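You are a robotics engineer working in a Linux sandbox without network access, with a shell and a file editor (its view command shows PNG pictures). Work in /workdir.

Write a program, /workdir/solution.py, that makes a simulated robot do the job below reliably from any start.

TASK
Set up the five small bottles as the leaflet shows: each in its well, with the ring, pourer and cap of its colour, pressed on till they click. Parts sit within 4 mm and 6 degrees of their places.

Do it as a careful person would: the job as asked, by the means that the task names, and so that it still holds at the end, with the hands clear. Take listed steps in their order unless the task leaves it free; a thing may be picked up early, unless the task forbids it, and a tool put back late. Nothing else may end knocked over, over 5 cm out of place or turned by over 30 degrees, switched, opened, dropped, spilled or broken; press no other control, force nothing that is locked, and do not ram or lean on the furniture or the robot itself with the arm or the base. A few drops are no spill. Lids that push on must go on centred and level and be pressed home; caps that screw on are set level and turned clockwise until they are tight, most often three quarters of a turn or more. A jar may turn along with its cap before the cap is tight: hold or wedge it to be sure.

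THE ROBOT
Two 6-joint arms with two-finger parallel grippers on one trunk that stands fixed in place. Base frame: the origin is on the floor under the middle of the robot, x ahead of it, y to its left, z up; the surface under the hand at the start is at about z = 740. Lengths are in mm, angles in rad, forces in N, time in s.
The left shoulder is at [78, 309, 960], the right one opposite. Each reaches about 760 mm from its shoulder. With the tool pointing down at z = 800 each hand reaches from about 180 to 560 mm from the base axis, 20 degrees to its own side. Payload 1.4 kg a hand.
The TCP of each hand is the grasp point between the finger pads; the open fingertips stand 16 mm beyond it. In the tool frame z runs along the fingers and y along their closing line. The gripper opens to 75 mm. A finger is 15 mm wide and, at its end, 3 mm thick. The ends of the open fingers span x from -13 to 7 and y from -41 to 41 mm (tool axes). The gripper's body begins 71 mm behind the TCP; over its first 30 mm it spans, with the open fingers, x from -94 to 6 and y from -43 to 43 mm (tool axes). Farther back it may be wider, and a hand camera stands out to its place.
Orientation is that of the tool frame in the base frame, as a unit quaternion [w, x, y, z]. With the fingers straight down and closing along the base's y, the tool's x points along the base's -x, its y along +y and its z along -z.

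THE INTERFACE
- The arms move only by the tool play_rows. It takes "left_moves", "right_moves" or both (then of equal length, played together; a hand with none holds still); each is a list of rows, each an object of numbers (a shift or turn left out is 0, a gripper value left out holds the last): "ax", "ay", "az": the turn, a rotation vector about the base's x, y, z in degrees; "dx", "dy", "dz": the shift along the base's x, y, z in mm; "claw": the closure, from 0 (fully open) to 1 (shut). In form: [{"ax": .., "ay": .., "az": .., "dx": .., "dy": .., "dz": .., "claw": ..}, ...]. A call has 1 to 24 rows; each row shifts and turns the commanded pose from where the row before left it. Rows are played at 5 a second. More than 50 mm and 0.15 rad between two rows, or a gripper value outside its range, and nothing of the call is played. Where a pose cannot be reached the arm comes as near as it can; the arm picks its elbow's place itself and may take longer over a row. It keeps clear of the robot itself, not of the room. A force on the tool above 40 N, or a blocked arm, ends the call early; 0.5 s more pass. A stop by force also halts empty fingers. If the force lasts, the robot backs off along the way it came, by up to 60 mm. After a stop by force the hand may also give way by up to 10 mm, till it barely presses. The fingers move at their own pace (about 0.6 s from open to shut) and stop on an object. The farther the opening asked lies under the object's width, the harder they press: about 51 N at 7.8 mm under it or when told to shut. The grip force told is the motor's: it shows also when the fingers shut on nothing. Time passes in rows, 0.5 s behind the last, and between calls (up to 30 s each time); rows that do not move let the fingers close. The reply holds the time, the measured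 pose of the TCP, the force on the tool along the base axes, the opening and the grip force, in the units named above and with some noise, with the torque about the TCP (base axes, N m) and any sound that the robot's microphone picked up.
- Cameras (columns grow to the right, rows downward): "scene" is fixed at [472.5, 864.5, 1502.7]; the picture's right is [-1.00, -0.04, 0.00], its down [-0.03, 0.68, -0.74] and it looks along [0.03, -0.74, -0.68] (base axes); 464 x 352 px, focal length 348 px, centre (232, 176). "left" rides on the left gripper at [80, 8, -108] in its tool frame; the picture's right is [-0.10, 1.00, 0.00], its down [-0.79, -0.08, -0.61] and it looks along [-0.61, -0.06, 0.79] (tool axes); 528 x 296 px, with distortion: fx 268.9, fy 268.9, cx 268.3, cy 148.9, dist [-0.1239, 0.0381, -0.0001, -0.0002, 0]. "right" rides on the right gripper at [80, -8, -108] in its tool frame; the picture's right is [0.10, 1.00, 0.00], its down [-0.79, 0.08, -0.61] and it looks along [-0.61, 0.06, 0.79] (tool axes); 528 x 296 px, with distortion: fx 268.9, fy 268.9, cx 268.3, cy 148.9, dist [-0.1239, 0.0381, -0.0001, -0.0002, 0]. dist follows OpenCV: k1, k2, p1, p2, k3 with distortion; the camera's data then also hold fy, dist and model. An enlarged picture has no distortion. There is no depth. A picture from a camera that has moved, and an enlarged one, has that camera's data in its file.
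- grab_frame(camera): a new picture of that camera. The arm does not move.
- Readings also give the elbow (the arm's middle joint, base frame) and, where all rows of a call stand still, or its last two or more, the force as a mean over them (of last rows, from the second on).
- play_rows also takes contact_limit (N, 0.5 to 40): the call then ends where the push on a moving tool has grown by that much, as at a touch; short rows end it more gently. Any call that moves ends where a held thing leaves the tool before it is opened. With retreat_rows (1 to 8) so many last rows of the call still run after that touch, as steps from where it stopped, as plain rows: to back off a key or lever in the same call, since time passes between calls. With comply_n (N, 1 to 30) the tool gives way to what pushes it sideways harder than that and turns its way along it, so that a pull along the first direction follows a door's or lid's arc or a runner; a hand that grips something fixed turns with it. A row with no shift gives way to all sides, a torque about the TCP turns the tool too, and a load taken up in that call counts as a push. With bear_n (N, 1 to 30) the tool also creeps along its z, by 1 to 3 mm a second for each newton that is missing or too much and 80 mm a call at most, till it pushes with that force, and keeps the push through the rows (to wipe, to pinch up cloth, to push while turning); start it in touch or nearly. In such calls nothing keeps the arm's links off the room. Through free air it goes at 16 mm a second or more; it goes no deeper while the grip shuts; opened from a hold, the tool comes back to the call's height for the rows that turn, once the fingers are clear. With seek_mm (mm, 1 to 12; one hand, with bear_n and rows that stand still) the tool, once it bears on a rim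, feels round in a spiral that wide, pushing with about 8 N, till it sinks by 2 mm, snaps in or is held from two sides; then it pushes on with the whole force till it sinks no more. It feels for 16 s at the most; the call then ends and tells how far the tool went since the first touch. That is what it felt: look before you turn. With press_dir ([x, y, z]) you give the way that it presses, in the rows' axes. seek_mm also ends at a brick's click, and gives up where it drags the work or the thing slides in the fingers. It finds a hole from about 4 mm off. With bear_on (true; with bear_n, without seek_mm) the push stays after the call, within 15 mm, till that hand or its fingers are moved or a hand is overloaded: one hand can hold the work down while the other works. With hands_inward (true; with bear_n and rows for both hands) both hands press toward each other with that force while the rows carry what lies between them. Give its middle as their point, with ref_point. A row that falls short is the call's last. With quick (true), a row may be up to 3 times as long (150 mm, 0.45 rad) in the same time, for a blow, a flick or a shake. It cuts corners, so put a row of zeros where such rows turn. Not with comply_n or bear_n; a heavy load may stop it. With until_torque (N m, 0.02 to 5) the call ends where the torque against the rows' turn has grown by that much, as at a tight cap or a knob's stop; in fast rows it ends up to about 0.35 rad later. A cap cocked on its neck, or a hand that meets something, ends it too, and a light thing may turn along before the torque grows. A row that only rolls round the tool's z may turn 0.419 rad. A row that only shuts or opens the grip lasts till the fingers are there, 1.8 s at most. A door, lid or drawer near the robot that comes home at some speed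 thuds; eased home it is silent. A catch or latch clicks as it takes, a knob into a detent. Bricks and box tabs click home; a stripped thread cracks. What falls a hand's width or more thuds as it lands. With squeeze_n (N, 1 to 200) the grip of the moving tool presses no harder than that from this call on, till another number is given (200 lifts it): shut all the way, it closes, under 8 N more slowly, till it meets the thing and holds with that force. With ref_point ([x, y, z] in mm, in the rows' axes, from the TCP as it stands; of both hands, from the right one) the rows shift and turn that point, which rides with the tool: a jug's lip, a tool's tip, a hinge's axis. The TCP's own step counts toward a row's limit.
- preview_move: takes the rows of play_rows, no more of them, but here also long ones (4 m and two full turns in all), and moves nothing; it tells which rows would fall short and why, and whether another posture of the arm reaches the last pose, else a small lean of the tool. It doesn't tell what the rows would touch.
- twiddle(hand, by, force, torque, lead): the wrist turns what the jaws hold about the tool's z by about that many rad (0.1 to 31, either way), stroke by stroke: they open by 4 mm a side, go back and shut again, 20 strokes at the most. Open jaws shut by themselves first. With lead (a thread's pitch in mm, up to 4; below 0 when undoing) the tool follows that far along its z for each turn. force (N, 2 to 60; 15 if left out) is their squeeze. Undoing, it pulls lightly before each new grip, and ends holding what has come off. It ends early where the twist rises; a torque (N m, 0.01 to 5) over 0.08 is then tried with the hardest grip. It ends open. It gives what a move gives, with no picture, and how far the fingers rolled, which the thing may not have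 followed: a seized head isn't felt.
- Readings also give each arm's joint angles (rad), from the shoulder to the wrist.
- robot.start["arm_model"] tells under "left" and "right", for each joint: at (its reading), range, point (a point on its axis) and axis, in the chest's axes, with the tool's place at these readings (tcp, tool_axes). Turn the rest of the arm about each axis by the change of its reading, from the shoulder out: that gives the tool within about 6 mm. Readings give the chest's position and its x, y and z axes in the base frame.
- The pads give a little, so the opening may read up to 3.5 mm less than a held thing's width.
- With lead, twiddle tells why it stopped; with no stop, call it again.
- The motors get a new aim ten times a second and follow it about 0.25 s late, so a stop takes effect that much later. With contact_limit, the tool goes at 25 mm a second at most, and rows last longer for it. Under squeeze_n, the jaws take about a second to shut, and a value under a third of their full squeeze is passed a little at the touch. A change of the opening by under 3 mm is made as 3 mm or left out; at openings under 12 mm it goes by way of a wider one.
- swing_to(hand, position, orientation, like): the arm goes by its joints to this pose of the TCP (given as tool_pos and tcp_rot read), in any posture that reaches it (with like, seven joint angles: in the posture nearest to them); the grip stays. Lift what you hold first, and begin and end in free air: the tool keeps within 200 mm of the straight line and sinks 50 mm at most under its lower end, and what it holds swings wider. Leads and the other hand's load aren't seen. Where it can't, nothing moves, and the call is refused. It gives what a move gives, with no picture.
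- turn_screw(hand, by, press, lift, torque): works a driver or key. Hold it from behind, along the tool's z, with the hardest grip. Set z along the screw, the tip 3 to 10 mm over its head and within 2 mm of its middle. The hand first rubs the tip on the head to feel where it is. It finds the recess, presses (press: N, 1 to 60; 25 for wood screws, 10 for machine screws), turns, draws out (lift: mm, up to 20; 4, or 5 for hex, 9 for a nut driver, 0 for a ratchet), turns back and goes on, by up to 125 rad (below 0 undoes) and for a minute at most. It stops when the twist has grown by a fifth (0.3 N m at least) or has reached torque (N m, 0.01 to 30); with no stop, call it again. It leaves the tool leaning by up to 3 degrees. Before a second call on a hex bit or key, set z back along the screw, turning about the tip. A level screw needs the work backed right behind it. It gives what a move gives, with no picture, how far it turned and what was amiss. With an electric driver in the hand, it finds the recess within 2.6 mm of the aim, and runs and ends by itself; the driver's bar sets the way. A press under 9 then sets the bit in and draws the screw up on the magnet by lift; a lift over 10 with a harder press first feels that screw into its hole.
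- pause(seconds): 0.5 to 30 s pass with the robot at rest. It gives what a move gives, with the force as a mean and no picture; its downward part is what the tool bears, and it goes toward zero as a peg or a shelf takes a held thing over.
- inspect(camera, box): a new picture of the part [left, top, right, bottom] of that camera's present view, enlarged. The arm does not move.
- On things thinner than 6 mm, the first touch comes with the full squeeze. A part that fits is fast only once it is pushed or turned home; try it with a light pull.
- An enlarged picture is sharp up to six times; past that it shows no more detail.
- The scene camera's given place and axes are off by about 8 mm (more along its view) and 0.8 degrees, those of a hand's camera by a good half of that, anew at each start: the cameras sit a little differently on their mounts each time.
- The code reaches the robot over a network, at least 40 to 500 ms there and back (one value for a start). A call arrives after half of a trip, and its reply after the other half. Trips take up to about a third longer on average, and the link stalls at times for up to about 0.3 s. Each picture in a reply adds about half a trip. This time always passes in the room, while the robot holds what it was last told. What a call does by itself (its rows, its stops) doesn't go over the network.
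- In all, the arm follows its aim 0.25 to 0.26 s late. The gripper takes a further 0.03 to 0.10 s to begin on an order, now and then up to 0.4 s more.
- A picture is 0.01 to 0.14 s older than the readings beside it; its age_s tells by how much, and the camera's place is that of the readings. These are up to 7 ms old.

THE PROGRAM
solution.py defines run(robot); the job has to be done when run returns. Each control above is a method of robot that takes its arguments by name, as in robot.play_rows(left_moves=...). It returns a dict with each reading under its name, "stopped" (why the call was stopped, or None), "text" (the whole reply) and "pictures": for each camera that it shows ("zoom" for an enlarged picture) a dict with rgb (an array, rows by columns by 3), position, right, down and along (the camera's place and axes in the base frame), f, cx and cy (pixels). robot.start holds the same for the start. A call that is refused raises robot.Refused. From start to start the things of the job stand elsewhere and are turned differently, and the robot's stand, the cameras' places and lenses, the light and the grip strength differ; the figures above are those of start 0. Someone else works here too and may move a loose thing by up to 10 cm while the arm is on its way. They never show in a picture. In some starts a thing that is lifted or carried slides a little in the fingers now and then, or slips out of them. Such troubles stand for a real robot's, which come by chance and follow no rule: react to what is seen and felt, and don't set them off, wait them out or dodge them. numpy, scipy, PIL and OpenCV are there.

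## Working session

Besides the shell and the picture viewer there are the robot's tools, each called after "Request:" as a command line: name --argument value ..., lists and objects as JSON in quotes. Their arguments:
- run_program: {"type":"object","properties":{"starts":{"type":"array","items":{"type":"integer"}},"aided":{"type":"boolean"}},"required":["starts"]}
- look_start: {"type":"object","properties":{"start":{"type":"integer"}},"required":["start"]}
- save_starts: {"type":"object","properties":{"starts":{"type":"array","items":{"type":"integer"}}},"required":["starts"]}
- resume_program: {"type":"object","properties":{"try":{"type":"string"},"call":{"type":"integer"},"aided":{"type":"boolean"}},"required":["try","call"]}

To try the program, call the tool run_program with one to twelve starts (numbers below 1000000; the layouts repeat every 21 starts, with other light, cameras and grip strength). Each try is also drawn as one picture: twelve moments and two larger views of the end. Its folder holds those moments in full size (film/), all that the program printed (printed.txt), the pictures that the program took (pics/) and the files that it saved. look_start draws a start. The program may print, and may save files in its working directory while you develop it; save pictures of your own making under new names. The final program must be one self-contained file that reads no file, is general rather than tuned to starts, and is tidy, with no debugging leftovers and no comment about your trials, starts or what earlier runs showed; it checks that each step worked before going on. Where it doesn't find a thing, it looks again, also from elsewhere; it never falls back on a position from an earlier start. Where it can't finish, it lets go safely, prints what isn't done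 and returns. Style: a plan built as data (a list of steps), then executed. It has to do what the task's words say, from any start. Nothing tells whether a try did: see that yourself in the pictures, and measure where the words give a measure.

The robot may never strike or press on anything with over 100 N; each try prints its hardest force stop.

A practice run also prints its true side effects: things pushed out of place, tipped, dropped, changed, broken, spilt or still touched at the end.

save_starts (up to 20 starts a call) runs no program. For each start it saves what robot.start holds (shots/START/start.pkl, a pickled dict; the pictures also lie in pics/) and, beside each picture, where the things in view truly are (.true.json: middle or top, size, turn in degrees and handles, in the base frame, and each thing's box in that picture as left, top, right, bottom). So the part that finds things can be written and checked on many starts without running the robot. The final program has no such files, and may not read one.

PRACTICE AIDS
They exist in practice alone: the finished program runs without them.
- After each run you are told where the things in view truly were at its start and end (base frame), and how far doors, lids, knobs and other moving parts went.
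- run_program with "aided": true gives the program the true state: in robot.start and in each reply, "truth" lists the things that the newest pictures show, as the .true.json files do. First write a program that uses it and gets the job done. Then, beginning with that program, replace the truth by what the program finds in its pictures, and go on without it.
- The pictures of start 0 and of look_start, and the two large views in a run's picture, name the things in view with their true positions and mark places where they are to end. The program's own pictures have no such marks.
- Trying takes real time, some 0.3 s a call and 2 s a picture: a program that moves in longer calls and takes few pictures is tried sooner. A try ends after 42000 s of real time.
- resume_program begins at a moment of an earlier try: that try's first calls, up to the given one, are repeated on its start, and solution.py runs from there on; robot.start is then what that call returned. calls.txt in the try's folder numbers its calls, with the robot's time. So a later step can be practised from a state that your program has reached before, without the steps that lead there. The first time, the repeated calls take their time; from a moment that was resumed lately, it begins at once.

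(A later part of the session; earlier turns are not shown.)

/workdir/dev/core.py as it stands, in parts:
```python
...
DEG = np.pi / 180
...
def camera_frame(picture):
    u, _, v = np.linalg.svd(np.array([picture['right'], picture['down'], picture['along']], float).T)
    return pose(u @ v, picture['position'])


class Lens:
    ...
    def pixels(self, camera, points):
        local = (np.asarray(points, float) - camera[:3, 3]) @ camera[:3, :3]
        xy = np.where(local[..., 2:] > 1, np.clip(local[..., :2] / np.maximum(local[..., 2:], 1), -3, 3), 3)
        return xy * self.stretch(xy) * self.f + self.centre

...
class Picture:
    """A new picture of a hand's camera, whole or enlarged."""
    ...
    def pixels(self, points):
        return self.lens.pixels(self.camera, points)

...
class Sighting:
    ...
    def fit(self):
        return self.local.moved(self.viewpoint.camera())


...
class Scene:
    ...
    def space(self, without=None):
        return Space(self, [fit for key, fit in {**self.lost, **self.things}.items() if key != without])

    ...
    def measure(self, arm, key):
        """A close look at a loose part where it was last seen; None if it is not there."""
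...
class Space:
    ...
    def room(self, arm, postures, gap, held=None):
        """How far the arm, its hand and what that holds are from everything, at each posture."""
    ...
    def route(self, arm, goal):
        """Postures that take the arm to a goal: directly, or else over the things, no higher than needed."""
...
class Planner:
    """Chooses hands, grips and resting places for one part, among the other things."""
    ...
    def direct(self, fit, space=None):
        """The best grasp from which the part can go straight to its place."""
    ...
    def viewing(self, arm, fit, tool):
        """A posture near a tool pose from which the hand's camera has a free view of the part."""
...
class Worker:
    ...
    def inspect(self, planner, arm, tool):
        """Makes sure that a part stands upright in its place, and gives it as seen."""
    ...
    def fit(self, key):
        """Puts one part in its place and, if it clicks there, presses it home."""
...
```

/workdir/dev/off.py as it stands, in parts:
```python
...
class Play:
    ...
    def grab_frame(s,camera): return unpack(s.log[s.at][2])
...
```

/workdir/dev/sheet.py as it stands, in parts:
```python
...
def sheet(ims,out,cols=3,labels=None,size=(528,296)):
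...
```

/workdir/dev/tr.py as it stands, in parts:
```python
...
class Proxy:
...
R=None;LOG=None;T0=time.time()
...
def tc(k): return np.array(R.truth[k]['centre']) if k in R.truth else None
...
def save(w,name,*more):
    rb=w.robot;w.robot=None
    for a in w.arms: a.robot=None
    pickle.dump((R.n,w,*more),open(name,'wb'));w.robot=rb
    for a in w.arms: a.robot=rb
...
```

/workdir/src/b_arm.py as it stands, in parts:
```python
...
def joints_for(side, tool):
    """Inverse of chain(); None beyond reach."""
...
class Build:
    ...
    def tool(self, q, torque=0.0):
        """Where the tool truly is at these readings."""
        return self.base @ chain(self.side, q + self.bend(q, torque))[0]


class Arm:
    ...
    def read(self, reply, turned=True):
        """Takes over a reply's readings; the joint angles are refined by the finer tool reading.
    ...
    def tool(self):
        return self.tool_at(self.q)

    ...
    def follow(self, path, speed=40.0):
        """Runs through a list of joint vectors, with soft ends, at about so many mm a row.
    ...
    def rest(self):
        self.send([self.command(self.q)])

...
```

```bash
cd /workdir && cat src/f_skills.py src/g_job.py
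```

```text
# ---------------------------------------------------------------- handling the parts

# Where to try again, outwards and to the left, when a part has not gone in.
OFFSETS = ((0, 0), (0, 0), (2, 0), (-2, 0), (0, 2), (0, -2))
WRIST_TORQUE = 3300.0       # N mm


class Worker:
    def __init__(self, robot):
        self.robot = robot
        self.arms = [Arm(robot, name) for name in SIDES]
        self.scene = Scene(self.arms)
        self.carried = None     # (arm, key, grip)
        self.clicked = set()

    # ---- getting about

    def travel(self, arm, goal):
        """Brings an arm to a posture, with the other one parked."""
        if goal is None:
            raise Trouble(f'the {arm.name} arm does not reach there')
        for other in self.arms:
            if other is not arm and not other.parked:
                other.follow(self.scene.space().route(other, PARK), 45)
        arm.follow(self.scene.space().route(arm, goal), 30 if arm.weight else 45)

    def lift(self, arm, height):
        arm.follow(climb(arm.q, wrist_place(arm.q)[1] + height)[1:], 15)

    def face(self, planner, arm, fit, tool):
        self.travel(arm, planner.viewing(arm, fit, tool))
        arm.set_gap(FULL_GAP)

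    # ---- finding

    def search(self, key):
        """Looks for a part from one place after another, beginning with those that show where it last was."""
        scene = self.scene

        def distance(view):
            camera = view[0].tool_at(view[1]) @ view[0].camera_in_tool
            ray = scene.lost[key].middle - camera[:3, 3] if key in scene.lost else UP
            return angle(ray, rot(-0.3 * camera[:3, 0]) @ camera[:3, 2]) + norm(ray) / 500

        for change in np.array([(0, 0, 0, 0, 0, 0), (8, 14, -16, -8, 0, 0)]) * DEG:
            for arm, q in sorted(itertools.product(self.arms, SURVEY + change), key=distance):
                if scene.space().room(arm, [q], FULL_GAP)[0] > 12:
                    self.travel(arm, q)
                    arm.set_gap(FULL_GAP)
                    scene.add_missing(enlargements(Picture(arm), key[1:]))
                    if key in scene.things:
                        return
        raise Trouble('it is nowhere to be seen')

    def look(self, planner, arm, tool):
        """Measures a loose part from close by, once it has come to rest."""
        scene, key = self.scene, planner.key
        self.face(planner, arm, scene.things[key], tool)
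        for tolerance in (4, 0.8, 0.8, 0.8, 0.8, 0.8):
            fit, last = scene.measure(arm, key), scene.things[key]
            if fit is None:
                scene.lose(key)
                scene.add_missing(enlargements(Picture(arm), key[1:]))
                raise Moved('it is not where it was')
            scene.note(key, fit)
            if norm(fit.middle - last.middle) < tolerance:
                break
            self.robot.pause(seconds=0.7)
        scene.watch_bottles(arm)
        return fit

    def last_look(self, arm, key):
        """Makes sure that a part still lies before the open fingers. Where they hide it, that is doubted only once."""
        scene, known = self.scene, self.scene.things[key]
        fit = refind(close_up(arm, [known]), key[1], known, (3, 3, 2), 0.05, 0.02, 7, scene.beside(key))
        if not (fit and fit.convincing and norm(fit.middle - known.middle) < 7) and not scene.failures[key, 'hidden']:
            scene.failures[key, 'hidden'] = 1
            raise Moved('it is not before the fingers')

    def check_held(self, picture=None, beside=(), slack=1.0):
        """Makes sure that the part is still in the fingers, and measures how it sits there."""
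        arm, (_, colour), grip = self.carried
        if not self.holding():
            raise Trouble('it has slipped out of the fingers')
        guess = arm.held.moved(arm.tool)
        picture = picture or close_up(arm, [guess])
        for scale in (1, 2):
            fit = refind(picture, colour, guess, 2.5 * scale, 0.01, 0.05 * slack * scale ** 2, 7 * scale, beside,
                         across=arm.tool[:3, 1], pivot=grip.height)
            if fit and fit.convincing:
                arm.held = fit.moved(inverse(arm.tool))
                return

    def holding(self):
        arm, _, grip = self.carried
        return arm.gap > 0.55 * grip.width

    # ---- taking and leaving

    def reach(self, arm, tool, start):
        """Takes the open fingers to a part from a pose before it."""
        near = between(tool, start, 0.35)
        arm.line(near, 12)
        arm.settle(near, 1.5, 4)
        arm.line(tool, 6)
        arm.settle(tool, 1.3, 3)

    def pick(self, planner, planned, loose):
        arm, key, grip = planned.arm, planner.key, planned.grip
        fit = self.look(planner, arm, planned.tool)
        hold = planner.grasp(arm, grip, fit, self.scene.space(key), loose=loose, near=planned.tool)
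        if hold.cost > planned.cost + 2:
            raise Moved('it lies differently now')
        arm.set_gap(hold.gap)
        self.travel(arm, arm.solve(backed(hold.tool, APPROACH), 0.0))
        self.last_look(arm, key)
        self.scene.failures[key, arm, grip] += 1
        self.reach(arm, hold.tool, backed(hold.tool, APPROACH))
        arm.set_gap(0)
        if not (0.55 * grip.width < arm.gap < grip.width + 14 if loose else abs(arm.gap + 0.4 - grip.width) < 2.5):
            arm.set_gap(hold.gap)
            arm.line(backed(arm.tool, APPROACH))
            raise Trouble('the fingers did not close on it as they should')
        arm.held = grip.held.moved(inverse(arm.tool) @ hold.tool)
        if not grip.endwise:
            arm.held = Fit(key[0], arm.held.origin * (1, 0, 1), unit(arm.held.axis * (1, 0, 1)))
        self.carried = arm, key, grip
        del self.scene.things[key]
        if not loose:
            self.check_held(slack=0.2 if abs(fit.axis[2]) > 0.9 else 0.6)
        arm.weight = WEIGHTS.get(key[0], 0.0)
        self.lift(arm, 32)
        if not self.holding():
            raise Trouble('it has slipped out of the fingers')

    def release(self, gap, resting):
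        arm, key, _ = self.carried
        arm.set_gap(gap)
        arm.held, arm.weight, self.carried = None, 0.0, None
        self.scene.note(key, resting)
        arm.line(backed(arm.tool, APPROACH))

    def put_down(self, planner):
        """Leaves the carried part on the table where it can best be taken from."""
        arm, _, grip = self.carried
        hold, resting = planner.staging(arm, arm.held, grip.width)
        if not hold:
            raise Trouble('there is no room to put it down')
        self.travel(arm, arm.solve(shifted(hold.tool, 25 * UP), 0.0))
        if not grip.endwise:
            arm.rest()
            self.check_held()
            hold.tool = tool_for(arm.held, resting.origin, resting.axis, hold.tool[:3, 1])
        arm.line(shifted(hold.tool, 7 * UP), 8)
        arm.line(hold.tool, 4)
        arm.weight = 0.0
        arm.line(shifted(hold.tool, -2 * UP), 4, planar=True)
        self.release(hold.gap, resting)

    def drag(self, planner):
        """Draws a part that no hand can take towards the robot."""
        key = planner.key
        hold = planner.dragging(self.scene.things[key])[0]
        if hold:
            fit = self.look(planner, hold.arm, hold.tool)
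            hold, end = planner.dragging(fit)
        if not hold:
            raise Blocked('no hand can take it')
        arm = hold.arm
        self.travel(arm, arm.solve(shifted(hold.tool, 28 * UP), 0.0))
        arm.set_gap(0)
        arm.line(shifted(hold.tool, 16 * UP), 10)
        arm.settle(shifted(hold.tool, 16 * UP), 2, 3)
        arm.line(hold.tool, 5)
        arm.line(end, 6)
        self.scene.note(key, fit.moved(pose(np.eye(3), (end[:3, 3] - hold.tool[:3, 3]) * (1, 1, 0))))
        self.lift(arm, 35)

    # ---- fitting

    def sight(self, planner, origin):
        """Measures the carried part and its guide in one picture; gives where the part has to go."""
        arm, (_, colour), _ = self.carried
        held, below = arm.held.moved(arm.tool), (planner.seat.guide, colour)
        if planner.seat.guide is None:
            self.check_held()
            return origin
        guess = Fit(below[0], np.r_[origin[:2], SEATS[below[0]].height], UP)
        picture = close_up(arm, [held, guess], 1.2)
        fit = refind(picture, colour, guess, (3, 3, 1), 0.008, 0.008, 6, self.scene.beside(below) + [held])
        guide = fit if fit and fit.convincing else guess
        self.check_held(picture, self.scene.beside(below) + [guide])
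        return np.r_[guide.middle[:2], origin[2]]

    def line_up(self, planner, origin, offset):
        """Brings the carried part to just above its place; gives that place as it is seen from here."""
        arm, seat = self.carried[0], planner.seat
        outward, across = arm.outward, np.cross(UP, arm.outward)

        def above():
            aim = origin + offset[0] * outward + offset[1] * across
            touch = arm.solve(planner.hover(arm, tool_for(arm.held, aim, UP, arm.tool[:3, 1]), aim, 0), 0.0)
            if touch is None:
                raise Trouble('it is held too awkwardly')
            return arm.tool_at(arm.lowered(touch, -8 - 25 * abs(np.sin(seat.lean))))

        for _ in range(3):
            arm.rest()
            origin = self.sight(planner, origin)
            back = planner.standing_off(above(), outward)
            if abs((apply(back, arm.held.origin) - apply(arm.tool, arm.held.origin)) @ across) < 4:
                break
            arm.line(back, 10)
        if seat.stand_off[1]:
            arm.line(shifted(back, seat.stand_off[1] * UP), 12, planar=True)
        arm.line(above(), 12, planar=True)
        entry = arm.held.origin + min(SHAPES[arm.held.kind].solid)[0] * arm.held.axis
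        arm.align(above(), entry, 0.8)
        if seat.guide and not seat.lean:
            origin = self.sight(planner, origin)
            arm.align(above(), entry, 0.8)
        return origin + offset[0] * outward

    def lower_in(self, planner, origin):
        """Lowers the carried part into its place and lets it bear there; False if it stays high."""
        arm, seat = self.carried[0], planner.seat
        home = tool_for(arm.held, origin, UP, arm.tool[:3, 1])

        def height():
            return apply(arm.tool, arm.held.origin)[2]

        arm.follow([arm.lowered(arm.q, height() - seat.mouth + 10)], 4)
        if seat.lean:
            arm.line(shifted(planner.hover(arm, home, origin, -14), -1.3 * seat.offset * arm.outward), 4, planar=True)
            if height() > seat.mouth - 7:
                return False
            arm.line(shifted(home, 6 * UP), 8, planar=True)
        weight, arm.weight = arm.weight, 0.0
        arm.line(shifted(home, -3 * UP), 5, planar=True)
        if height() < seat.mouth - 7 and not weight:
            for force in (4, 8):
                arm.push(arm.q, -force * UP, arm.held.origin)
            arm.push(arm.q, 0 * UP)
        if height() < seat.height + 6:
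            return True
        arm.weight = weight
        return False

    def put_in(self, planner):
        arm, key, grip = self.carried
        origin, seat = planner.place.origin, planner.seat
        hold = planner.seating(arm, arm.held, grip.width)
        if not hold:
            raise Trouble('it cannot be put in as it is held')
        start = planner.standing_off(planner.hover(arm, hold.tool, origin, 12), level(heading(origin - arm_foot(arm.side))))
        self.travel(arm, arm.solve(start, 0.0))
        arm.sounds = ''
        for offset in OFFSETS:
            if self.lower_in(planner, self.line_up(planner, origin, offset)):
                break
            print(f'{named(key)} did not go in; lining it up again')
            self.lift(arm, seat.mouth + 14 - apply(arm.tool, arm.held.origin)[2])
            arm.line(shifted(start, seat.stand_off[1] * UP), 15)
            arm.line(start, 15)
        else:
            raise Trouble('it does not go in')
        if 'snap' in arm.sounds:
            self.clicked.add(key)
        self.scene.fitted.add(key)
        self.release(hold.gap, replace(planner.place, origin=np.r_[apply(arm.tool, arm.held.origin)[:2], seat.height]))
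        return hold

    def inspect(self, planner, arm, tool):
        """Makes sure that a part stands upright in its place, and gives it as seen."""
        scene, key = self.scene, planner.key
        guess = scene.things[key]
        for turn in (0, 20, -20, 40, -40):
            self.face(planner, arm, guess, pose(rot_z(turn * DEG) @ tool[:3, :3], tool[:3, 3]))
            fit = refind(close_up(arm, [guess]), key[1], guess, (3, 3, 2), 0.03, 0.03, 7, scene.beside(key))
            if fit and fit.convincing and angle(fit.axis, UP) < 6 * DEG and norm(fit.origin - planner.place.origin) < 7:
                scene.things[key] = Fit(key[0], np.r_[fit.middle[:2], guess.origin[2]], UP)
                return fit
        scene.lose(key)
        self.clicked.discard(key)
        raise Trouble('it is not in its place')

    def press(self, planner):
        """Takes a part that sits on its bottle from above and presses until it clicks."""
        key, scene = planner.key, self.scene
        hold = planner.pressing(scene.things[key])
        if not hold:
            raise Trouble('no hand can get above it')
        arm = hold.arm
        scene.failures[key, arm, 'press'] += 1
        seen = self.inspect(planner, arm, hold.tool)
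        tool = shifted(hold.tool, np.r_[seen.middle[:2], planner.seat.height + 2] - apply(hold.tool, hold.grip.held.origin))
        start = shifted(tool, 3 * UP - APPROACH * level(heading(tool[:3, 2])))
        arm.set_gap(hold.gap)
        self.travel(arm, arm.solve(start, 0.0))
        self.reach(arm, tool, start)
        arm.sounds = ''
        arm.set_gap(0)
        try:
            if abs(arm.gap + 0.4 - hold.grip.width) > 2.5:
                raise Trouble('the fingers did not close on it as they should')
            point, way = (0, 0, hold.grip.depth), 0.03 * arm.outward - UP
            most = min(WRIST_TORQUE / np.abs(way @ jacobian(arm.side, arm.q, point)[:3, 3:]).max(), 35)
            for force in np.linspace(8, most, 8):
                arm.push(arm.q, force * way, point)
                if 'snap' in arm.sounds:
                    self.clicked.add(key)
                    break
        finally:
            arm.push(arm.q, 0 * UP)
            arm.set_gap(hold.gap)
            arm.line(start)
        if key not in self.clicked:
            raise Trouble('it did not click')

    # ---- whole steps

    def fetch(self, key, relays):
        """Takes a part, and gives the planner if it is held for fitting; None if it was only moved."""
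        scene = self.scene
        if key not in scene.things:
            self.search(key)
        planner, fit = Planner(scene, key), scene.things[key]
        direct, price = planner.direct(fit), RELAY_COST * (1 + relays)
        relay = planner.relay(fit, direct.cost - price) if direct.cost > price else Hold(np.inf)
        if not direct and not relay:
            self.drag(planner)
        elif direct.cost < relay.cost + price:
            self.pick(planner, direct, False)
            return planner
        else:
            self.pick(planner, relay, True)
            self.put_down(planner)

    def fit(self, key):
        """Puts one part in its place and, if it clicks there, presses it home."""
        relays = 0
        while key not in self.scene.fitted:
            planner = self.fetch(key, relays)
            relays += 1
            if planner:
                hold = self.put_in(planner)
                if key in self.clicked or not planner.seat.width:
                    self.inspect(planner, hold.arm, hold.tool)
            elif relays > 3:
                raise Trouble('it comes to lie no better')
        if SEATS[key[0]].width and key not in self.clicked:
            self.press(Planner(self.scene, key))

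    def finished(self, key):
        return key in self.scene.fitted and (key in self.clicked or not SEATS[key[0]].width)

    def withdraw(self):
        self.travel(self.arms[0], PARK)

    def in_the_way(self, key):
        """Whether a part lies in a well, or where the bottles will shut the hands out."""
        planner, fit = Planner(self.scene, key, early=True), self.scene.things[key]
        if planner.later.distance(fit.middle[None])[0] < 12 and fit.origin[2] > TABLE + 20:
            return True
        now, later = (cheapest(planner.grasps(fit, space)).cost for space in (Space(self.scene, []), planner.later))
        return later > now + 3

    def move_aside(self, key):
        if key not in self.scene.things:
            self.search(key)
        planner = Planner(self.scene, key, early=True)
        relay = planner.relay(self.scene.things[key])
        if not relay:
            raise Blocked('no hand can take it')
        self.pick(planner, relay, True)
        self.put_down(planner)

    def check(self, key):
        """Looks once more at a finished part, and fits it again if it has come off."""
        self.fit(key)
        arm = min(self.arms, key=lambda arm: norm(self.scene.place(key).origin - arm_foot(arm.side)) + 150 * arm.parked)
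        azimuth = heading(self.scene.place(key).origin - arm_foot(arm.side))
        self.inspect(Planner(self.scene, key), arm, pose(tool_axes(azimuth, 35 * DEG), 0))

    def free(self):
        """Lifts an arm that was hindered out of whatever it touches."""
        for arm in self.arms:
            if arm.hindered:
                with suppress(Trouble):
                    if arm.held is None:
                        arm.set_gap(arm.gap + 10)
                    self.lift(arm, 45)
                arm.restart()

    def let_go(self):
        """After a trouble: leaves what is still held on the table, and frees the hand."""
        for _ in range(3):
            with suppress(Trouble):
                if self.carried and not self.holding():
                    self.carried[0].weight = 0.0
                self.free()
                if self.carried and self.holding():
                    arm, key, _ = self.carried
                    arm.weight = WEIGHTS.get(key[0], 0.0)
                    self.lift(arm, 35)
                    self.put_down(Planner(self.scene, key))
                break
        if self.carried:
            arm, key, _ = self.carried
            self.scene.lose(key, Fit(key[0], np.r_[arm.tool[:2, 3], TABLE], UP))
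            arm.held, arm.weight, self.carried = None, 0.0, None
            with suppress(Trouble):
                arm.set_gap(arm.gap + 20)
# ---------------------------------------------------------------- the job

TRIES = 5


@dataclass(frozen=True)
class Step:
    stage: int      # steps of one stage may be taken in any order
    action: str
    key: tuple


def named(key):
    return f'the {key[1]} {key[0]}'


def make_plan(worker):
    """The leaflet's stages: bottles, rings, pourers, caps. Parts that the bottles would shut in are moved first."""
    aside = [key for key in worker.scene.things if key[0] != 'bottle' and worker.in_the_way(key)]
    return [Step(0, 'move_aside', key) for key in aside] \
        + [Step(stage, 'fit', (kind, colour)) for stage, kind in enumerate(SHAPES, 1) for colour in COLOURS] \
        + [Step(5, 'check', ('cap', colour)) for colour in COLOURS]


def carry_out(worker, step):
    """Tries a step until it works; False if it has to wait or be given up."""
    kinds, (kind, colour) = list(SHAPES), step.key
    if step.action != 'move_aside' and not all(worker.finished((below, colour)) for below in kinds[:kinds.index(kind)]):
        return False
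    for _ in range(TRIES):
        try:
            getattr(worker, step.action)(step.key)
            return True
        except Trouble as trouble:
            print(f'{named(step.key)}: {trouble}')
            worker.let_go()
            if isinstance(trouble, Blocked):
                break
    return False


def execute(worker, plan):
    for _, steps in itertools.groupby(plan, key=lambda step: step.stage):
        waiting = list(steps)
        for _ in range(3):
            waiting = [step for step in waiting if not carry_out(worker, step)]


def run(robot):
    worker = Worker(robot)
    try:
        worker.scene.survey()
        execute(worker, make_plan(worker))
        worker.withdraw()
    except (Trouble, robot.Refused) as trouble:
        print(f'Stopped: {trouble}')
    undone = [named(key) for key in itertools.product(SHAPES, COLOURS) if not worker.finished(key)]
    print('Not done: ' + ', '.join(undone) if undone else 'All five bottles are set up.')
```

```bash
cd /workdir && cat dev/tr.py dev/ed.py; cat solution.py
```

```text
"""dev harness: tracing, checkpoints, resume"""
import sys;sys.path.insert(0,'/workdir/dev')
import core,pickle,time,traceback,os,builtins
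from core import *
np.set_printoptions(precision=1,suppress=True,linewidth=200)
NAMES=dict(zip(('vodka','schnapps','puree','cordial','syrup'),COLOURS))
def key_of(n):
    w=n.split();return (w[-1],NAMES.get(w[1]) if w[-1]=='bottle' else w[0])
class Proxy:
    def __init__(s,r,n=0): s.r=r;s.start=r.start;s.Refused=r.Refused;s.n=n;s.t=0;s.truth={};s.pics=0
    def __getattr__(s,name):
        def call(**k):
            r=getattr(s.r,name)(**k);s.n+=1;s.t=r.get('time_s',s.t);s.last=r
            if r.get('truth') is not None: s.truth={key_of(t['name']):t for t in r['truth'] if len(t['name'].split())>1}
            extra=[l for l in r['text'].split('\n') if l.strip() and not l.startswith(('left_','right_','chest','time_s','left joints','right joints','stops so far'))]
            if extra and name in('play_rows','swing_to','pause'): log('   >>',' | '.join(extra)[:260])
            return r
        return call
R=None;LOG=None;T0=time.time()
def log(*a): print('%4d %5.0f'%(R.n,R.t),*a,file=LOG,flush=True)
def say(*a): builtins.print('[%d]'%R.n,*a);log('!!',*a)
core.print=say
def wrap(cls,name,before=None,after=None):
    f=getattr(cls,name)
    def g(*a,**k):
        if before: before(*a,**k)
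        r=f(*a,**k)
        if after: after(r,*a,**k)
        return r
    setattr(cls,name,g)
def fd(f): return 'None' if f is None else '%s %s ax %s mis %.2f cov %.0f'%(f.kind,f.origin,(f.axis*100).round().astype(int),f.misfit,f.covered)
def hd(h): return '%s %s%s c%.1f gap%.0f'%(h.arm.name,h.grip and h.grip.slant,'e' if h.grip and h.grip.endwise else '',h.cost,h.gap) if h else 'none'
def tc(k): return np.array(R.truth[k]['centre']) if k in R.truth else None
wrap(Worker,'pick',lambda w,p,h,l:log('pick',p.key,hd(h),'relay' if l else ''),lambda r,w,p,h,l:log(' picked gap',h.arm.gap,fd(h.arm.held)))
wrap(Scene,'measure',None,lambda r,s,a,k:log(' measure',fd(r),'was',s.things[k].origin))
wrap(Worker,'reach',None,lambda r,w,a,t,s:log(' reached err',t[:3,3]-a.tool[:3,3],'turn %.1f'%(norm(rotvec(t[:3,:3]@a.tool[:3,:3].T))/DEG)))
wrap(Worker,'put_down',lambda w,p:log('put_down'),lambda r,w,p:log(' left at',fd(w.scene.things[p.key])))
wrap(Worker,'put_in',lambda w,p:log('put_in'))
wrap(Worker,'drag',lambda w,p:log('drag'))
wrap(Worker,'last_look',lambda w,a,k:log(' last look'))
wrap(Worker,'press',lambda w,p:log('press'))
wrap(Worker,'search',lambda w,k:log('search',k),lambda r,w,k:log(' found',fd(w.scene.things[k])))
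wrap(Worker,'inspect',None,lambda r,w,p,a,t:log(' inspect',a.name,fd(r),'off',r.origin-p.place.origin))
wrap(Worker,'sight',None,lambda r,w,p,o:log(' sight',r-o,'held',fd(w.carried[0].held)))
_refind=core.refind
def refind(picture,colour,guess,*a,**k):
    f=_refind(picture,colour,guess,*a,**k)
    log('    refind',guess.kind,'None' if f is None else 'd %s tilt %.1f mis %.2f cov %.0f'%(f.middle-guess.middle,angle(f.axis,guess.axis)/DEG,f.misfit,f.covered))
    if KEEP: pickle.dump((picture.raw,picture.lens,picture.camera,picture.arm.gains,colour,guess,a,k,f),open('rf_%04d_%s.pkl'%(R.n,guess.kind),'wb'))
    return f
core.refind=refind;KEEP=True
def pre_lower(w,p,o):
    a,k,g=w.carried;h=a.held.moved(a.tool);s=''
    if R.truth:
        R.grab_frame(camera='scene');c=tc(k);b=tc(('bottle',k[1]))
        mid={'bottle':77,'ring':8,'pourer':10.5,'cap':15.5}[k[0]]
        if c is not None and b is not None and k[0]!='bottle': s='true rel %s est %s'%(c-b-(0,0,h.origin[2]+mid-822.5),(h.origin+mid*h.axis-o)*(1,1,0))
    log(' hover',h.origin-o,'lean %.1f'%(angle(h.axis,UP)/DEG),s)
wrap(Worker,'lower_in',pre_lower,lambda r,w,p,o:log(' lowered',r,apply(w.carried[0].tool,w.carried[0].held.origin)-o))
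wrap(Arm,'push',None,lambda r,a,q,f,*x:norm(f)>9 and log('   push %.0f'%norm(f),a.tool[:3,3]))
def save(w,name,*more):
    rb=w.robot;w.robot=None
    for a in w.arms: a.robot=None
    pickle.dump((R.n,w,*more),open(name,'wb'));w.robot=rb
    for a in w.arms: a.robot=rb
_co=core.carry_out;PLAN=[]
def carry_out(w,st):
    if st in PLAN: save(w,'ck_%04d.pkl'%R.n,PLAN)
    log('=====',st.action,st.key,'real %.0f'%(time.time()-T0));r=_co(w,st)
    if r: PLAN.remove(st)
    return r
core.carry_out=carry_out
_mp=core.make_plan
def make_plan(w):
    p=_mp(w);PLAN[:]=[s for s in p if ONLY(s)];log('rack',w.scene.rack[:2,3],heading(w.scene.rack[:3,0])/DEG,'lost',[(k,c) for k in SHAPES for c in COLOURS if (k,c) not in w.scene.things]);return list(PLAN)
core.make_plan=make_plan
ONLY=lambda s:True
def run(robot,resume=None):
    global R,LOG
    LOG=open('trace.txt','w');R=Proxy(robot)
    try:
        if resume is None: return core.run(R)
        R.n,w,plan=pickle.load(open(resume,'rb'));w.robot=R
        for a in w.arms: a.robot=R
        PLAN[:]=[s for s in plan if ONLY(s)];execute(w,list(PLAN));w.withdraw()
    except Exception: builtins.print(traceback.format_exc()[-1200:]);log(traceback.format_exc())
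    finally: builtins.print('calls',R.n,'sim %.0f real %.0f cpu %.0f'%(R.t,time.time()-T0,time.process_time()))
def sub(f,a,b,n=1):
    f='/workdir/src/'+{'a':'a_geometry','b':'b_arm','c':'c_vision','d':'d_scene','e':'e_planning','f':'f_skills','g':'g_job'}[f]+'.py'
    s=open(f).read();assert s.count(a)>=1,(f,a);assert n==0 or s.count(a)==n,(s.count(a),a);open(f,'w').write(s.replace(a,b))
def span(f,a,b,new):
    f='/workdir/src/'+{'a':'a_geometry','b':'b_arm','c':'c_vision','d':'d_scene','e':'e_planning','f':'f_skills','g':'g_job'}[f]+'.py'
    s=open(f).read();assert s.count(a)==1,(s.count(a),a);i=s.index(a);j=len(s) if b is None else s.index(b,i+1);open(f,'w').write(s[:i]+new+s[j:])
import sys;sys.path.insert(0,'/workdir/dev')
import tr
run=tr.run
```

```bash
cd /workdir && ls runs/037_start21 | head -80 | tr '\n' ' '; grep -n "" runs/037_start21/trace.txt | sed -n 75,175p | cut -c1-220
```

```text
calls.txt ck_0152.pkl ck_0186.pkl ck_0213.pkl ck_0244.pkl ck_0275.pkl ck_0310.pkl ck_0319.pkl ck_0352.pkl ck_0381.pkl ck_0410.pkl ck_0442.pkl ck_0519.pkl ck_0588.pkl ck_0653.pkl ck_0703.pkl ck_0747.pkl ck_0808.pkl ck_0811.pkl ck_0814.pkl ck_0817.pkl film film.png pics printed.txt rf_0159_bottle.pkl rf_0163_bottle.pkl rf_0168_bottle.pkl rf_0186_bottle.pkl rf_0193_bottle.pkl rf_0197_bottle.pkl rf_0201_bottle.pkl rf_0213_bottle.pkl rf_0221_bottle.pkl rf_0225_bottle.pkl rf_0229_bottle.pkl rf_0232_bottle.pkl rf_0244_bottle.pkl rf_0252_bottle.pkl rf_0256_bottle.pkl rf_0261_bottle.pkl rf_0264_bottle.pkl rf_0275_bottle.pkl rf_0282_bottle.pkl rf_0286_bottle.pkl rf_0291_bottle.pkl rf_0294_bottle.pkl rf_0310_bottle.pkl rf_0358_ring.pkl rf_0363_ring.pkl rf_0367_bottle.pkl rf_0367_ring.pkl rf_0381_ring.pkl rf_0387_ring.pkl rf_0391_ring.pkl rf_0395_bottle.pkl rf_0395_ring.pkl rf_0410_ring.pkl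 rf_0418_ring.pkl rf_0423_ring.pkl rf_0427_bottle.pkl rf_0427_ring.pkl rf_0442_ring.pkl rf_0448_pourer.pkl rf_0460_pourer.pkl rf_0476_pourer.pkl rf_0482_pourer.pkl rf_0487_pourer.pkl rf_0487_ring.pkl rf_0490_pourer.pkl rf_0490_ring.pkl rf_0493_pourer.pkl rf_0493_ring.pkl rf_0507_pourer.pkl rf_0525_pourer.pkl rf_0535_pourer.pkl rf_0549_pourer.pkl rf_0554_pourer.pkl rf_0558_pourer.pkl rf_0558_ring.pkl 75: 291   334     refind bottle d [ 0.6 -0.3  0.1] tilt 0.1 mis 0.37 cov 55
76: 291   334  sight [0. 0. 0.] held bottle [126.9  -0.2  76.9] ax [-87   0 -50] mis 0.37 cov 55
77: 294   336     refind bottle d [-0.2  0.3  0.1] tilt 0.1 mis 0.36 cov 61
78: 294   336  sight [0. 0. 0.] held bottle [127.1  -0.1  76.5] ax [-87   0 -50] mis 0.36 cov 61
79: 301   342  hover [ 0.8 -0.7 29.8] lean 8.3 
80: 305   352  lowered True [-1.7  3.2 -1.2]
81: 310   358     refind bottle d [ 1.8 -0.4 -0.4] tilt 0.2 mis 0.11 cov 167
82: 310   358  inspect left bottle [554.5 -54.7 745.1] ax [  0   0 100] mis 0.11 cov 167 off [ 0.3  2.6 -0.4]
83: 310   358 ===== fit ('ring', 'orange') real 379
84: 310   358 pick ('ring', 'orange') left 48 c2.2 gap55 
85: 311   361 !! the orange ring: the left arm did not arrive
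86: 314   365 pick ('ring', 'orange') left 48 c2.2 gap55 
87: 317   367  measure ring [733.4 247.7 740. ] ax [  0   0 100] mis 0.10 cov 114 was [737.5 266.7 740. ]
88: 319   369  measure ring [733.4 247.8 740. ] ax [  0   0 100] mis 0.15 cov 112 was [733.4 247.7 740. ]
89: 319   369 !! the orange ring: it lies differently now
90: 319   369 drag
91: 319   369 !! the orange ring: no hand can take it
92: 319   369 ===== fit ('ring', 'red') real 387
93: 319   369 drag
94: 322   376  measure ring [798.7 395.4 740. ] ax [  0   0 100] mis 0.05 cov 125 was [799.1 393.7 740. ]
95: 330   394 pick ('ring', 'red') left 48 c1.6 gap55 
96: 333   399  measure ring [809.  392.2 740. ] ax [  0   0 100] mis 0.07 cov 97 was [721.2 385.4 740. ]
97: 335   400  measure ring [808.7 392.2 740. ] ax [  0   0 100] mis 0.04 cov 112 was [809.  392.2 740. ]
98: 335   400 !! the red ring: it lies differently now
99: 335   400 drag
100: 338   405  measure ring [809.9 384.2 740. ] ax [  0   0 100] mis 0.06 cov 127 was [808.7 392.2 740. ]
101: 340   407  measure ring [809.9 384.5 740. ] ax [  0   0 100] mis 0.05 cov 128 was [809.9 384.2 740. ]
102: 347   424 pick ('ring', 'red') left 48 c2.1 gap55 
103: 350   429  measure ring [818.4 393.9 740. ] ax [  0   0 100] mis 0.06 cov 89 was [733.9 403.5 740. ]
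104: 352   431  measure ring [817.8 393.9 740. ] ax [  0   0 100] mis 0.03 cov 109 was [818.4 393.9 740. ]
105: 352   431 !! the red ring: it lies differently now
106: 352   431 drag
107: 352   431 !! the red ring: no hand can take it
108: 352   431 ===== fit ('ring', 'purple') real 429
109: 352   431 pick ('ring', 'purple') left 40 c0.9 gap55 
110: 355   437  measure ring [390.1  50.5 740. ] ax [  0   0 100] mis 0.17 cov 96 was [391.9  51.5 740. ]
111: 357   440  last look
112: 358   440     refind ring d [-0.3 -0.  -0.1] tilt 0.6 mis 0.31 cov 64
113: 361   444  reached err [ 0.1 -0.7  0.4] turn 0.1
114: 363   445     refind ring d [ 9.7 -7.7 -2.3] tilt 1.9 mis 0.34 cov 56
115: 364   447  picked gap 35.9 ring [-0.3 -0.4 26.2] ax [-67   0 -74] mis 0.34 cov 56
116: 364   447 put_in
117: 367   450     refind bottle d [ 3.1  0.6 -0.6] tilt 0.0 mis 0.18 cov 110
118: 367   450     refind ring d [-11.2   4.9  -0. ] tilt 1.6 mis 0.09 cov 81
119: 367   450  sight [3.1 0.6 0. ] held ring [ 7.5  0.  17. ] ax [-65   0 -76] mis 0.09 cov 81
120: 369   453  hover [-0.7  0.7 37.8] lean 8.8 true rel [-3.   0.   1.2] est [-1.8  1.2  0. ]
121: 376   464  lowered True [ 1.2  0.1 -1.2]
122: 381   469     refind ring d [-1.7  0.6  0. ] tilt 0.4 mis 0.29 cov 64
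123: 381   469  inspect left ring [590.8  83.5 871.5] ax [  0   1 100] mis 0.29 cov 64 off [2.6 1.3 0. ]
124: 381   469 ===== fit ('ring', 'green') real 463
125: 381   469 pick ('ring', 'green') left 40 c0.9 gap55 
126: 384   473  measure ring [449.9 374.  740. ] ax [  0   0 100] mis 0.04 cov 111 was [451.7 373.2 740. ]
127: 386   476  last look
128: 387   476     refind ring d [-0.2 -0.6 -0.3] tilt 0.4 mis 0.02 cov 90
129: 389   479  reached err [ 0.8  0.5 -0.3] turn 0.1
130: 391   481     refind ring d [ 0.5  0.3 -1. ] tilt 0.1 mis 0.03 cov 57
131: 392   483  picked gap 36.5 ring [ 7.9  0.2 18.6] ax [-64   0 -77] mis 0.03 cov 57
132: 392   483 put_in
133: 395   486     refind bottle d [-0.3 -2.2 -0.4] tilt 0.1 mis 0.09 cov 98
134: 395   486     refind ring d [-0.1  0.8  0.1] tilt 0.9 mis 0.10 cov 81
135: 395   486  sight [-0.3 -2.2  0. ] held ring [ 8.2  0.9 18.1] ax [-65   0 -76] mis 0.10 cov 81
136: 398   490  hover [-1.1 -0.1 36. ] lean 9.2 true rel [-3. -1.  1.] est [-2.1  0.6  0. ]
137: 405   501  lowered True [ 1.   1.2 -0.9]
138: 410   506     refind ring d [-2.5 -1.1  0.6] tilt 1.1 mis 0.15 cov 76
139: 410   506  inspect left ring [569.6  12.1 872.1] ax [ -1   1 100] mis 0.15 cov 76 off [-1.7 -2.1  0.6]
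140: 410   506 ===== fit ('ring', 'blue') real 495
141: 410   506 pick ('ring', 'blue') right 30 c0.9 gap55 
142: 415   518  measure ring [445.3 113.2 740. ] ax [  0   0 100] mis 0.04 cov 119 was [445.5 113.5 740. ]
143: 417   520  last look
144: 418   520     refind ring d [-0.2  0.1  0.9] tilt 0.7 mis 0.09 cov 110
145: 421   524  reached err [-0.8  0.4 -0.2] turn 0.3
146: 423   526     refind ring d [0.1 0.7 0.9] tilt 0.5 mis 0.05 cov 82
147: 424   528  picked gap 36.9 ring [ 6.8  0.4 18.2] ax [-50   0 -86] mis 0.05 cov 82
148: 424   528 put_in
149: 427   531     refind bottle d [-1.9 -2.3  0.7] tilt 0.1 mis 0.04 cov 120
150: 427   531     refind ring d [-0.5 -0.6  0.2] tilt 0.5 mis 0.11 cov 74
151: 427   531  sight [-1.9 -2.3  0. ] held ring [ 7.3  0.  17.6] ax [-51   0 -86] mis 0.11 cov 74
152: 430   534  hover [-0.5 -0.9 37.1] lean 9.1 true rel [-3.   1.  -0.1] est [-1.6 -1.4  0. ]
153: 437   546  lowered True [ 1.8 -0.3  0.7]
154: 442   551     refind ring d [-1.3  0.6  1.4] tilt 1.4 mis 0.27 cov 91
155: 442   551  inspect right ring [552.7 -56.7 872.9] ax [  2   1 100] mis 0.27 cov 91 off [-1.7 -2.1  1.4]
156: 442   551 ===== fit ('ring', 'orange') real 535
157: 442   551 drag
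158: 442   551 !! the orange ring: no hand can take it
159: 442   551 ===== fit ('ring', 'red') real 536
160: 442   551 drag
161: 442   551 !! the red ring: no hand can take it
162: 442   551 ===== fit ('ring', 'orange') real 536
163: 442   551 drag
164: 442   551 !! the orange ring: no hand can take it
165: 442   551 ===== fit ('ring', 'red') real 537
166: 442   551 drag
167: 442   551 !! the red ring: no hand can take it
168: 442   551 ===== fit ('pourer', 'orange') real 537
169: 442   551 ===== fit ('pourer', 'red') real 537
170: 442   551 ===== fit ('pourer', 'purple') real 537
171: 442   551 pick ('pourer', 'purple') right 108 c1.5 gap40 relay
172: 445   557  measure pourer [ 498.6 -154.1  755.8] ax [ 92  25 -31] mis 0.04 cov 100 was [ 499.6 -154.3  755.8]
173: 447   560  last look
174: 448   560     refind pourer d [ 0.6 -1.3  1.6] tilt 1.1 mis 0.05 cov 109
175: 455   568  reached err [-0.7 -0.8  0.4] turn 0.7
```

```bash
cd /workdir && sed -n 308,350p runs/037_start21/calls.txt | cut -c1-260; ls runs/037_start21/pics | tr '\n' ' ' | cut -c1-3000
```

```text
308 356.1 s play_rows
309 357.7 s play_rows
310 357.8 s inspect
311 361.4 s play_rows
312 362.4 s play_rows
313 364.1 s play_rows
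314 364.9 s swing_to
315 366.2 s play_rows
316 367.2 s play_rows
317 367.3 s inspect
318 368.6 s pause
319 368.7 s inspect
320 374.7 s play_rows
321 375.7 s play_rows
322 375.8 s inspect
323 377.6 s play_rows
324 379.0 s play_rows
325 380.4 s play_rows
326 381.1 s play_rows
327 383.1 s play_rows
328 388.5 s play_rows
329 391.9 s play_rows
330 393.5 s play_rows
331 397.2 s play_rows
332 398.6 s play_rows
333 398.6 s inspect
334 400.0 s pause
335 400.0 s inspect
336 404.2 s play_rows
337 405.2 s play_rows
338 405.2 s inspect
339 406.6 s pause
340 406.6 s inspect
341 408.7 s play_rows
342 410.1 s play_rows
343 411.4 s play_rows
344 413.4 s play_rows
345 418.8 s play_rows
346 422.8 s play_rows
347 424.4 s play_rows
348 427.9 s play_rows
349 429.4 s play_rows
350 429.5 s inspect
000_left.json 000_left.png 000_right.json 000_right.png 000_scene.json 000_scene.png 005_left.json 005_left.png 006_zoom.json 006_zoom.png 007_zoom.json 007_zoom.png 011_left.json 011_left.png 012_zoom.json 012_zoom.png 013_zoom.json 013_zoom.png 014_zoom.json 014_zoom.png 015_zoom.json 015_zoom.png 016_zoom.json 016_zoom.png 020_left.json 020_left.png 021_zoom.json 021_zoom.png 022_zoom.json 022_zoom.png 023_zoom.json 023_zoom.png 024_zoom.json 024_zoom.png 025_zoom.json 025_zoom.png 026_zoom.json 026_zoom.png 029_left.json 029_left.png 030_zoom.json 030_zoom.png 031_zoom.json 031_zoom.png 032_zoom.json 032_zoom.png 036_left.json 036_left.png 037_zoom.json 037_zoom.png 038_zoom.json 038_zoom.png 039_zoom.json 039_zoom.png 040_zoom.json 040_zoom.png 041_zoom.json 041_zoom.png 042_zoom.json 042_zoom.png 045_left.json 045_left.png 046_zoom.json 046_zoom.png 047_zoom.json 047_zoom.png 048_zoom.json 048_zoom.png 049_zoom.json 049_zoom.png 050_zoom.json 050_zoom.png 054_left.json 054_left.png 055_zoom.json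 055_zoom.png 056_zoom.json 056_zoom.png 060_left.json 060_left.png 061_zoom.json 061_zoom.png 062_zoom.json 062_zoom.png 063_zoom.json 063_zoom.png 064_zoom.json 064_zoom.png 068_left.json 068_left.png 069_zoom.json 069_zoom.png 073_left.json 073_left.png 074_zoom.json 074_zoom.png 075_zoom.json 075_zoom.png 076_zoom.json 076_zoom.png 077_zoom.json 077_zoom.png 078_zoom.json 078_zoom.png 081_left.json 081_left.png 082_zoom.json 082_zoom.png 083_zoom.json 083_zoom.png 084_zoom.json 084_zoom.png 088_left.json 088_left.png 089_zoom.json 089_zoom.png 094_right.json 094_right.png 095_zoom.json 095_zoom.png 096_zoom.json 096_zoom.png 097_zoom.json 097_zoom.png 101_right.json 101_right.png 102_zoom.json 102_zoom.png 103_zoom.json 103_zoom.png 104_zoom.json 104_zoom.png 105_zoom.json 105_zoom.png 109_right.json 109_right.png 110_zoom.json 110_zoom.png 111_zoom.json 111_zoom.png 112_zoom.json 112_zoom.png 113_zoom.json 113_zoom.png 114_zoom.json 114_zoom.png 118_right.json 118_right.png 119_zoom.json 119_zoom.png 120_zoom.json 120_zoom.png 123_right.json 123_right.png 124_zoom.json 124_zoom.png 125_zoom.json 125_zoom.png 126_zoom.json 126_zoom.png 127_zoom.json 127_zoom.png 128_zoom.json 128_zoom.png 132_right.json 132_right.png 133_zoom.json 133_zoom.png 134_zoom.json 134_zoom.png 135_zoom.json 135_zoom.png 136_zoom.json 136_zoom.png 139_right.json 139_right.png 140_zoom.json 140_zoom.png 142_zoom.json 142_zoom.png 145_right.json 145_right.png 146_zoom.json 146_zoom.png 147_zoom.json 147_zoom.png 148_zoom.json 148_zoom.png 152_right.json 152_right.png 153_zoom.json 153_zoom.png 157_right.json 157_right.png 158_zoom.json 158_zoom.png 159_zoom.json 159_zoom.png 162_right.json 162_right.png 163_zoom.json 163_zoom.png 164_zoom.json 164_zoom.png 168_right.json 168_right.png 169_zoom.json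 169_zoom.png 174_zoom.json 174_zoom.png 175_left.json 175_left.png 178_zoom.json 178_zoom.png 183_zoom.json 183_zoom.png 189_zoom.json 189_zoom.png 199_scene.json 199_scene.png 
```

```bash
cd /workdir && cat >> dev/tr.py <<'E'
def load(robot,ck):
    global R,LOG
    LOG=open('trace.txt','w');R=Proxy(robot)
    R.n,w,plan=pickle.load(open(ck,'rb'));w.robot=R
    for a in w.arms: a.robot=R
    PLAN[:]=plan
    return w
def snap(name,point,half=40,cam='scene'):
    from PIL import Image
    p=R.grab_frame(camera='scene')['pictures']['scene'];l=Lens(p);c=l.pixels(camera_frame(p),np.array(point,float))
    h=np.array([half,half*352/464]);c=np.clip(c,h,l.size-h)
    z=R.inspect(camera='scene',box=[int(v) for v in np.r_[c-h,c+h]])['pictures']['zoom'];Image.fromarray(np.asarray(z['rgb'])).save(name+'.png')
def hand(name,arm):
    from PIL import Image
    Image.fromarray(Picture(arm).raw).save(name+'.png')
E
cat > solution.py <<'E'
import sys;sys.path.insert(0,'/workdir/dev')
import tr
from tr import *
def run(robot):
    w=tr.load(robot,'/workdir/runs/037_start21/ck_0310.pkl');key=('ring','orange')
    p=Planner(w.scene,key);fit=w.scene.things[key];h=p.direct(fit);a=h.arm
    q=p.viewing(a,fit,h.tool);print('now',a.q/DEG,'goal',q/DEG)
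    path=w.scene.space().route(a,q);print('room',w.scene.space().room(a,path,a.gap))
    print(path[::4]/DEG)
    try: a.follow(path,45)
    except Trouble as t: print(t)
    print('got',a.q/DEG,'aim',joints_for(1,a.aim)/DEG);print(tr.R.last['text'])
    snap('a',a.tool[:3,3]+(-80,0,60),110);hand('h',a)
    tr.R.pause(seconds=1);a.read(tr.R.last);print('got',a.q/DEG)
    a.rest();print('got',a.q/DEG)
    print(w.scene.measure(a,key).origin,fit.origin,tc(key))
E
```

```text
(no output)
```

Request:
resume_program --try "037_start21" --call 310 --aided true

```text
start 21: the program ran to its end; ended at 364 s after 7 calls; force stops 0; side effects: none; picture: runs/038_start21/film.png
truly, at the start (base frame, mm): small vodka bottle middle [493.0, -267.0, 817.0], turned 54.0 degrees; orange neck ring middle [729.0, 266.0, 748.0], turned 53.0 degrees; small schnapps bottle middle [478.0, 210.0, 817.0], turned 88.0 degrees; red neck ring middle [790.0, 394.0, 748.0], turned -34.0 degrees; small puree bottle middle [563.0, -225.0, 817.0], turned 180.0 degrees; purple neck ring middle [382.0, 52.0, 748.0], turned -104.0 degrees; small cordial bottle middle [584.0, 357.0, 817.0], turned 92.0 degrees; green neck ring middle [443.0, 374.0, 748.0], turned -179.0 degrees; small syrup bottle middle [551.0, 459.0, 817.0], turned -14.0 degrees; blue neck ring middle [436.0, 114.0, 748.0], turned -150.0 degrees; orange pourer middle [269.0, -133.0, 752.0], turned 102.0 degrees; orange dust cap middle [728.0, 338.0, 749.0], turned 66.0 degrees; red pourer middle [337.0, -302.0, 753.0], turned 111.0 degrees; red dust cap middle [490.0, 65.0, 749.0], turned 176.0 degrees; purple pourer middle [499.0, -152.0, 753.0], turned -172.0 degrees; purple dust cap middle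 [452.0, 491.0, 749.0], turned 74.0 degrees
truly, at the end (base frame, mm): small vodka bottle middle [619.0, 220.0, 823.0], turned 85.0 degrees; orange neck ring middle [729.0, 266.0, 748.0], turned 53.0 degrees; small schnapps bottle middle [599.0, 153.0, 823.0], turned 85.0 degrees; red neck ring middle [790.0, 394.0, 748.0], turned -34.0 degrees; small puree bottle middle [581.0, 81.0, 823.0], turned -153.0 degrees; small cordial bottle middle [562.0, 13.0, 823.0], turned 55.0 degrees; green neck ring middle [443.0, 374.0, 748.0], turned -179.0 degrees; small syrup bottle middle [543.0, -56.0, 823.0], turned -68.0 degrees; orange pourer middle [269.0, -133.0, 752.0], turned 102.0 degrees; orange dust cap middle [728.0, 338.0, 749.0], turned 66.0 degrees; red pourer middle [337.0, -302.0, 753.0], turned 111.0 degrees; red dust cap middle [490.0, 65.0, 749.0], turned 176.0 degrees; purple pourer middle [499.0, -152.0, 753.0], turned -172.0 degrees; purple dust cap middle [452.0, 491.0, 749.0], turned 74.0 degrees; green pourer middle [359.0, -49.0, 752.0], turned 7.0 degrees; blue pourer middle [598.0, -152.0, 753.0], turned -36.0 degrees
now [35.2 25.4 99.3 15.7 88.4 -1.5] goal [ -4.3  75.1  26.5  47.   66.1 -31.2]
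room [64.7 66.7 68.5 70.7 74.1 78.3 73.  68.8 65.9 64.4 58.7 52.5 47.6 44.5 43.  42.9 44.2 47.2 43.6 41.5 41.1 40.1 39.8 40.7 43.6 41.  37.8 36.8 36.1 35.7 37.8 40.6 34.8 31.7 30.6 29.4 29.4 32.9 39.2
 32.9 32.5 29.3 26.4 25.7 26.1 26.2 25.6]
[[ 35.2  24.8  98.1  17.4  88.4  -1.5]
 [ 35.2  22.9  93.1  24.4  88.4  -1.5]
 [ 31.6  25.9  85.8  29.4  86.4  -4.2]
 [ 26.8  30.6  77.9  33.6  83.7  -7.8]
 [ 22.   35.3  70.1  37.8  81.  -11.4]
 [ 17.2  39.9  62.2  42.   78.3 -15. ]
 [ 12.5  44.6  54.3  46.2  75.6 -18.6]
 [  7.7  49.3  46.4  50.4  72.9 -22.2]
 [  2.9  53.9  38.5  54.6  70.2 -25.8]
 [ -1.9  58.6  30.6  58.8  67.5 -29.4]
 [ -4.3  64.5  26.7  57.3  66.1 -31.2]
 [ -4.3  71.5  26.7  50.3  66.1 -31.2]]
the left arm did not arrive
got [ -4.4  77.1  22.3  49.3  66.4 -31.2] aim [ -4.5  76.1  26.   46.   65.8 -31.7]
time_s: 361.4
left_tool_pos: [680.6, 301.7, 817.5]
left_tcp_rot: [0.311, 0.273, 0.904, -0.107]
left_ft_force: [-2.2, 0.0, 0.9]
left_torque: [0.01, 0.03, 0.07]
left_finger_gap: 74.7
left_gripper_force: 0.2
left_joint angles: [-0.077, 1.346, 0.0, 0.389, 0.86, 1.159, -0.545]
left_elbow: [336.8, 321.2, 1018.9]
right_tool_pos: [206.2, -508.4, 1039.9]
right_tcp_rot: [0.188, 0.45, 0.868, -0.097]
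right_ft_force: [-0.2, 1.1, 1.2]
right_torque: [0.0, 0.03, -0.01]
right_finger_gap: 75.0
right_gripper_force: 0.0
right_joint angles: [-0.96, -0.264, 0.0, 1.826, 1.154, 1.569, -0.002]
right_elbow: [32.1, -260.2, 1214.9]
left joints allow a turn about the tool's z of: [1.396, 0.0]
chest position: [-0.1, 0.1, 960.1]
chest axes: [[1.0, 0.0, 0.0], [0.0, 1.0, 0.0], [0.0, 0.0, 1.0]]
got [ -4.4  77.1  22.3  49.3  66.4 -31.2]
got [ -4.4  78.1  19.   50.8  66.4 -31.3]
[731.1 244.4 740. ] [737.5 266.7 740. ] [729. 266. 748.]
```

```bash
cd /workdir && ls runs/038_start21 runs/038_start21/pics; cat dev/sheet.py; cat runs/038_start21/trace.txt
```

```text
runs/038_start21:
a.png
calls.txt
film
film.png
h.png
pics
printed.txt
solution.py
trace.txt

runs/038_start21/pics:
345_zoom.json
345_zoom.png
348_scene.json
348_scene.png
349_zoom.json
349_zoom.png
350_left.json
350_left.png
353_zoom.json
353_zoom.png
import sys,glob
from PIL import Image,ImageDraw
def sheet(ims,out,cols=3,labels=None,size=(528,296)):
    W=Image.new('RGB',(size[0]*cols,size[1]*((len(ims)+cols-1)//cols)))
    for i,im in enumerate(ims):
        im=Image.open(im).convert('RGB') if isinstance(im,str) else Image.fromarray(im)
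        k=min(size[0]/im.width,size[1]/im.height)
        if abs(k-1)>1e-3: im=im.resize((int(im.width*k),int(im.height*k)),Image.LANCZOS)
        if labels: ImageDraw.Draw(im).text((3,2),str(labels[i]),fill=(255,255,0),stroke_width=1,stroke_fill=(0,0,0))
        W.paste(im,(size[0]*(i%cols),size[1]*(i//cols)))
    W.save(out)
if __name__=='__main__':
    fs=sorted(glob.glob(sys.argv[1]+'/pics/*.png'))
    lo=int(sys.argv[2]) if len(sys.argv)>2 else 1; hi=int(sys.argv[3]) if len(sys.argv)>3 else 99999
    fs=[f for f in fs if lo<=int(f.split('/')[-1].split('_')[0])<=hi]
    cols=int(sys.argv[4]) if len(sys.argv)>4 else 3
    w=int(sys.argv[5]) if len(sys.argv)>5 else 528
    sheet(fs,'/workdir/pics/sheet.png',cols,[f.split('/')[-1][:-4] for f in fs],(w,w*296//528))
    print(len(fs))
 317   364  measure ring [731.1 244.4 740. ] ax [  0   0 100] mis 0.11 cov 118 was [737.5 266.7 740. ]
```

```bash
cd /workdir && python3 -c "
import sys;sys.path.insert(0,'dev')
from sheet import sheet
d='runs/038_start21/'
sheet([d+'a.png',d+'h.png',d+'pics/353_zoom.png',d+'pics/348_scene.png'],'pics/s.png',2,size=(640,400))"; cat runs/038_start21/pics/350_left.json runs/038_start21/pics/353_zoom.json
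```

```text
{"position": [578.3, 381.0, 851.7], "right": [0.621, 0.783, 0.0366], "down": [0.1644, -0.1757, 0.9706], "along": [0.7664, -0.5967, -0.2379], "f": 268.9, "cx": 268.3, "cy": 148.9, "fy": 268.9, "dist": [-0.1239, 0.0381, -0.0001, -0.0002, 0], "model": "radial", "age_s": 0.044}{"position": [581.2, 380.0, 857.4], "right": [0.6229, 0.7809, 0.048], "down": [0.1488, -0.1785, 0.9727], "along": [0.7681, -0.5986, -0.2274], "f": 797.0, "cx": 290.1, "cy": 414.6, "age_s": 0.03}
```

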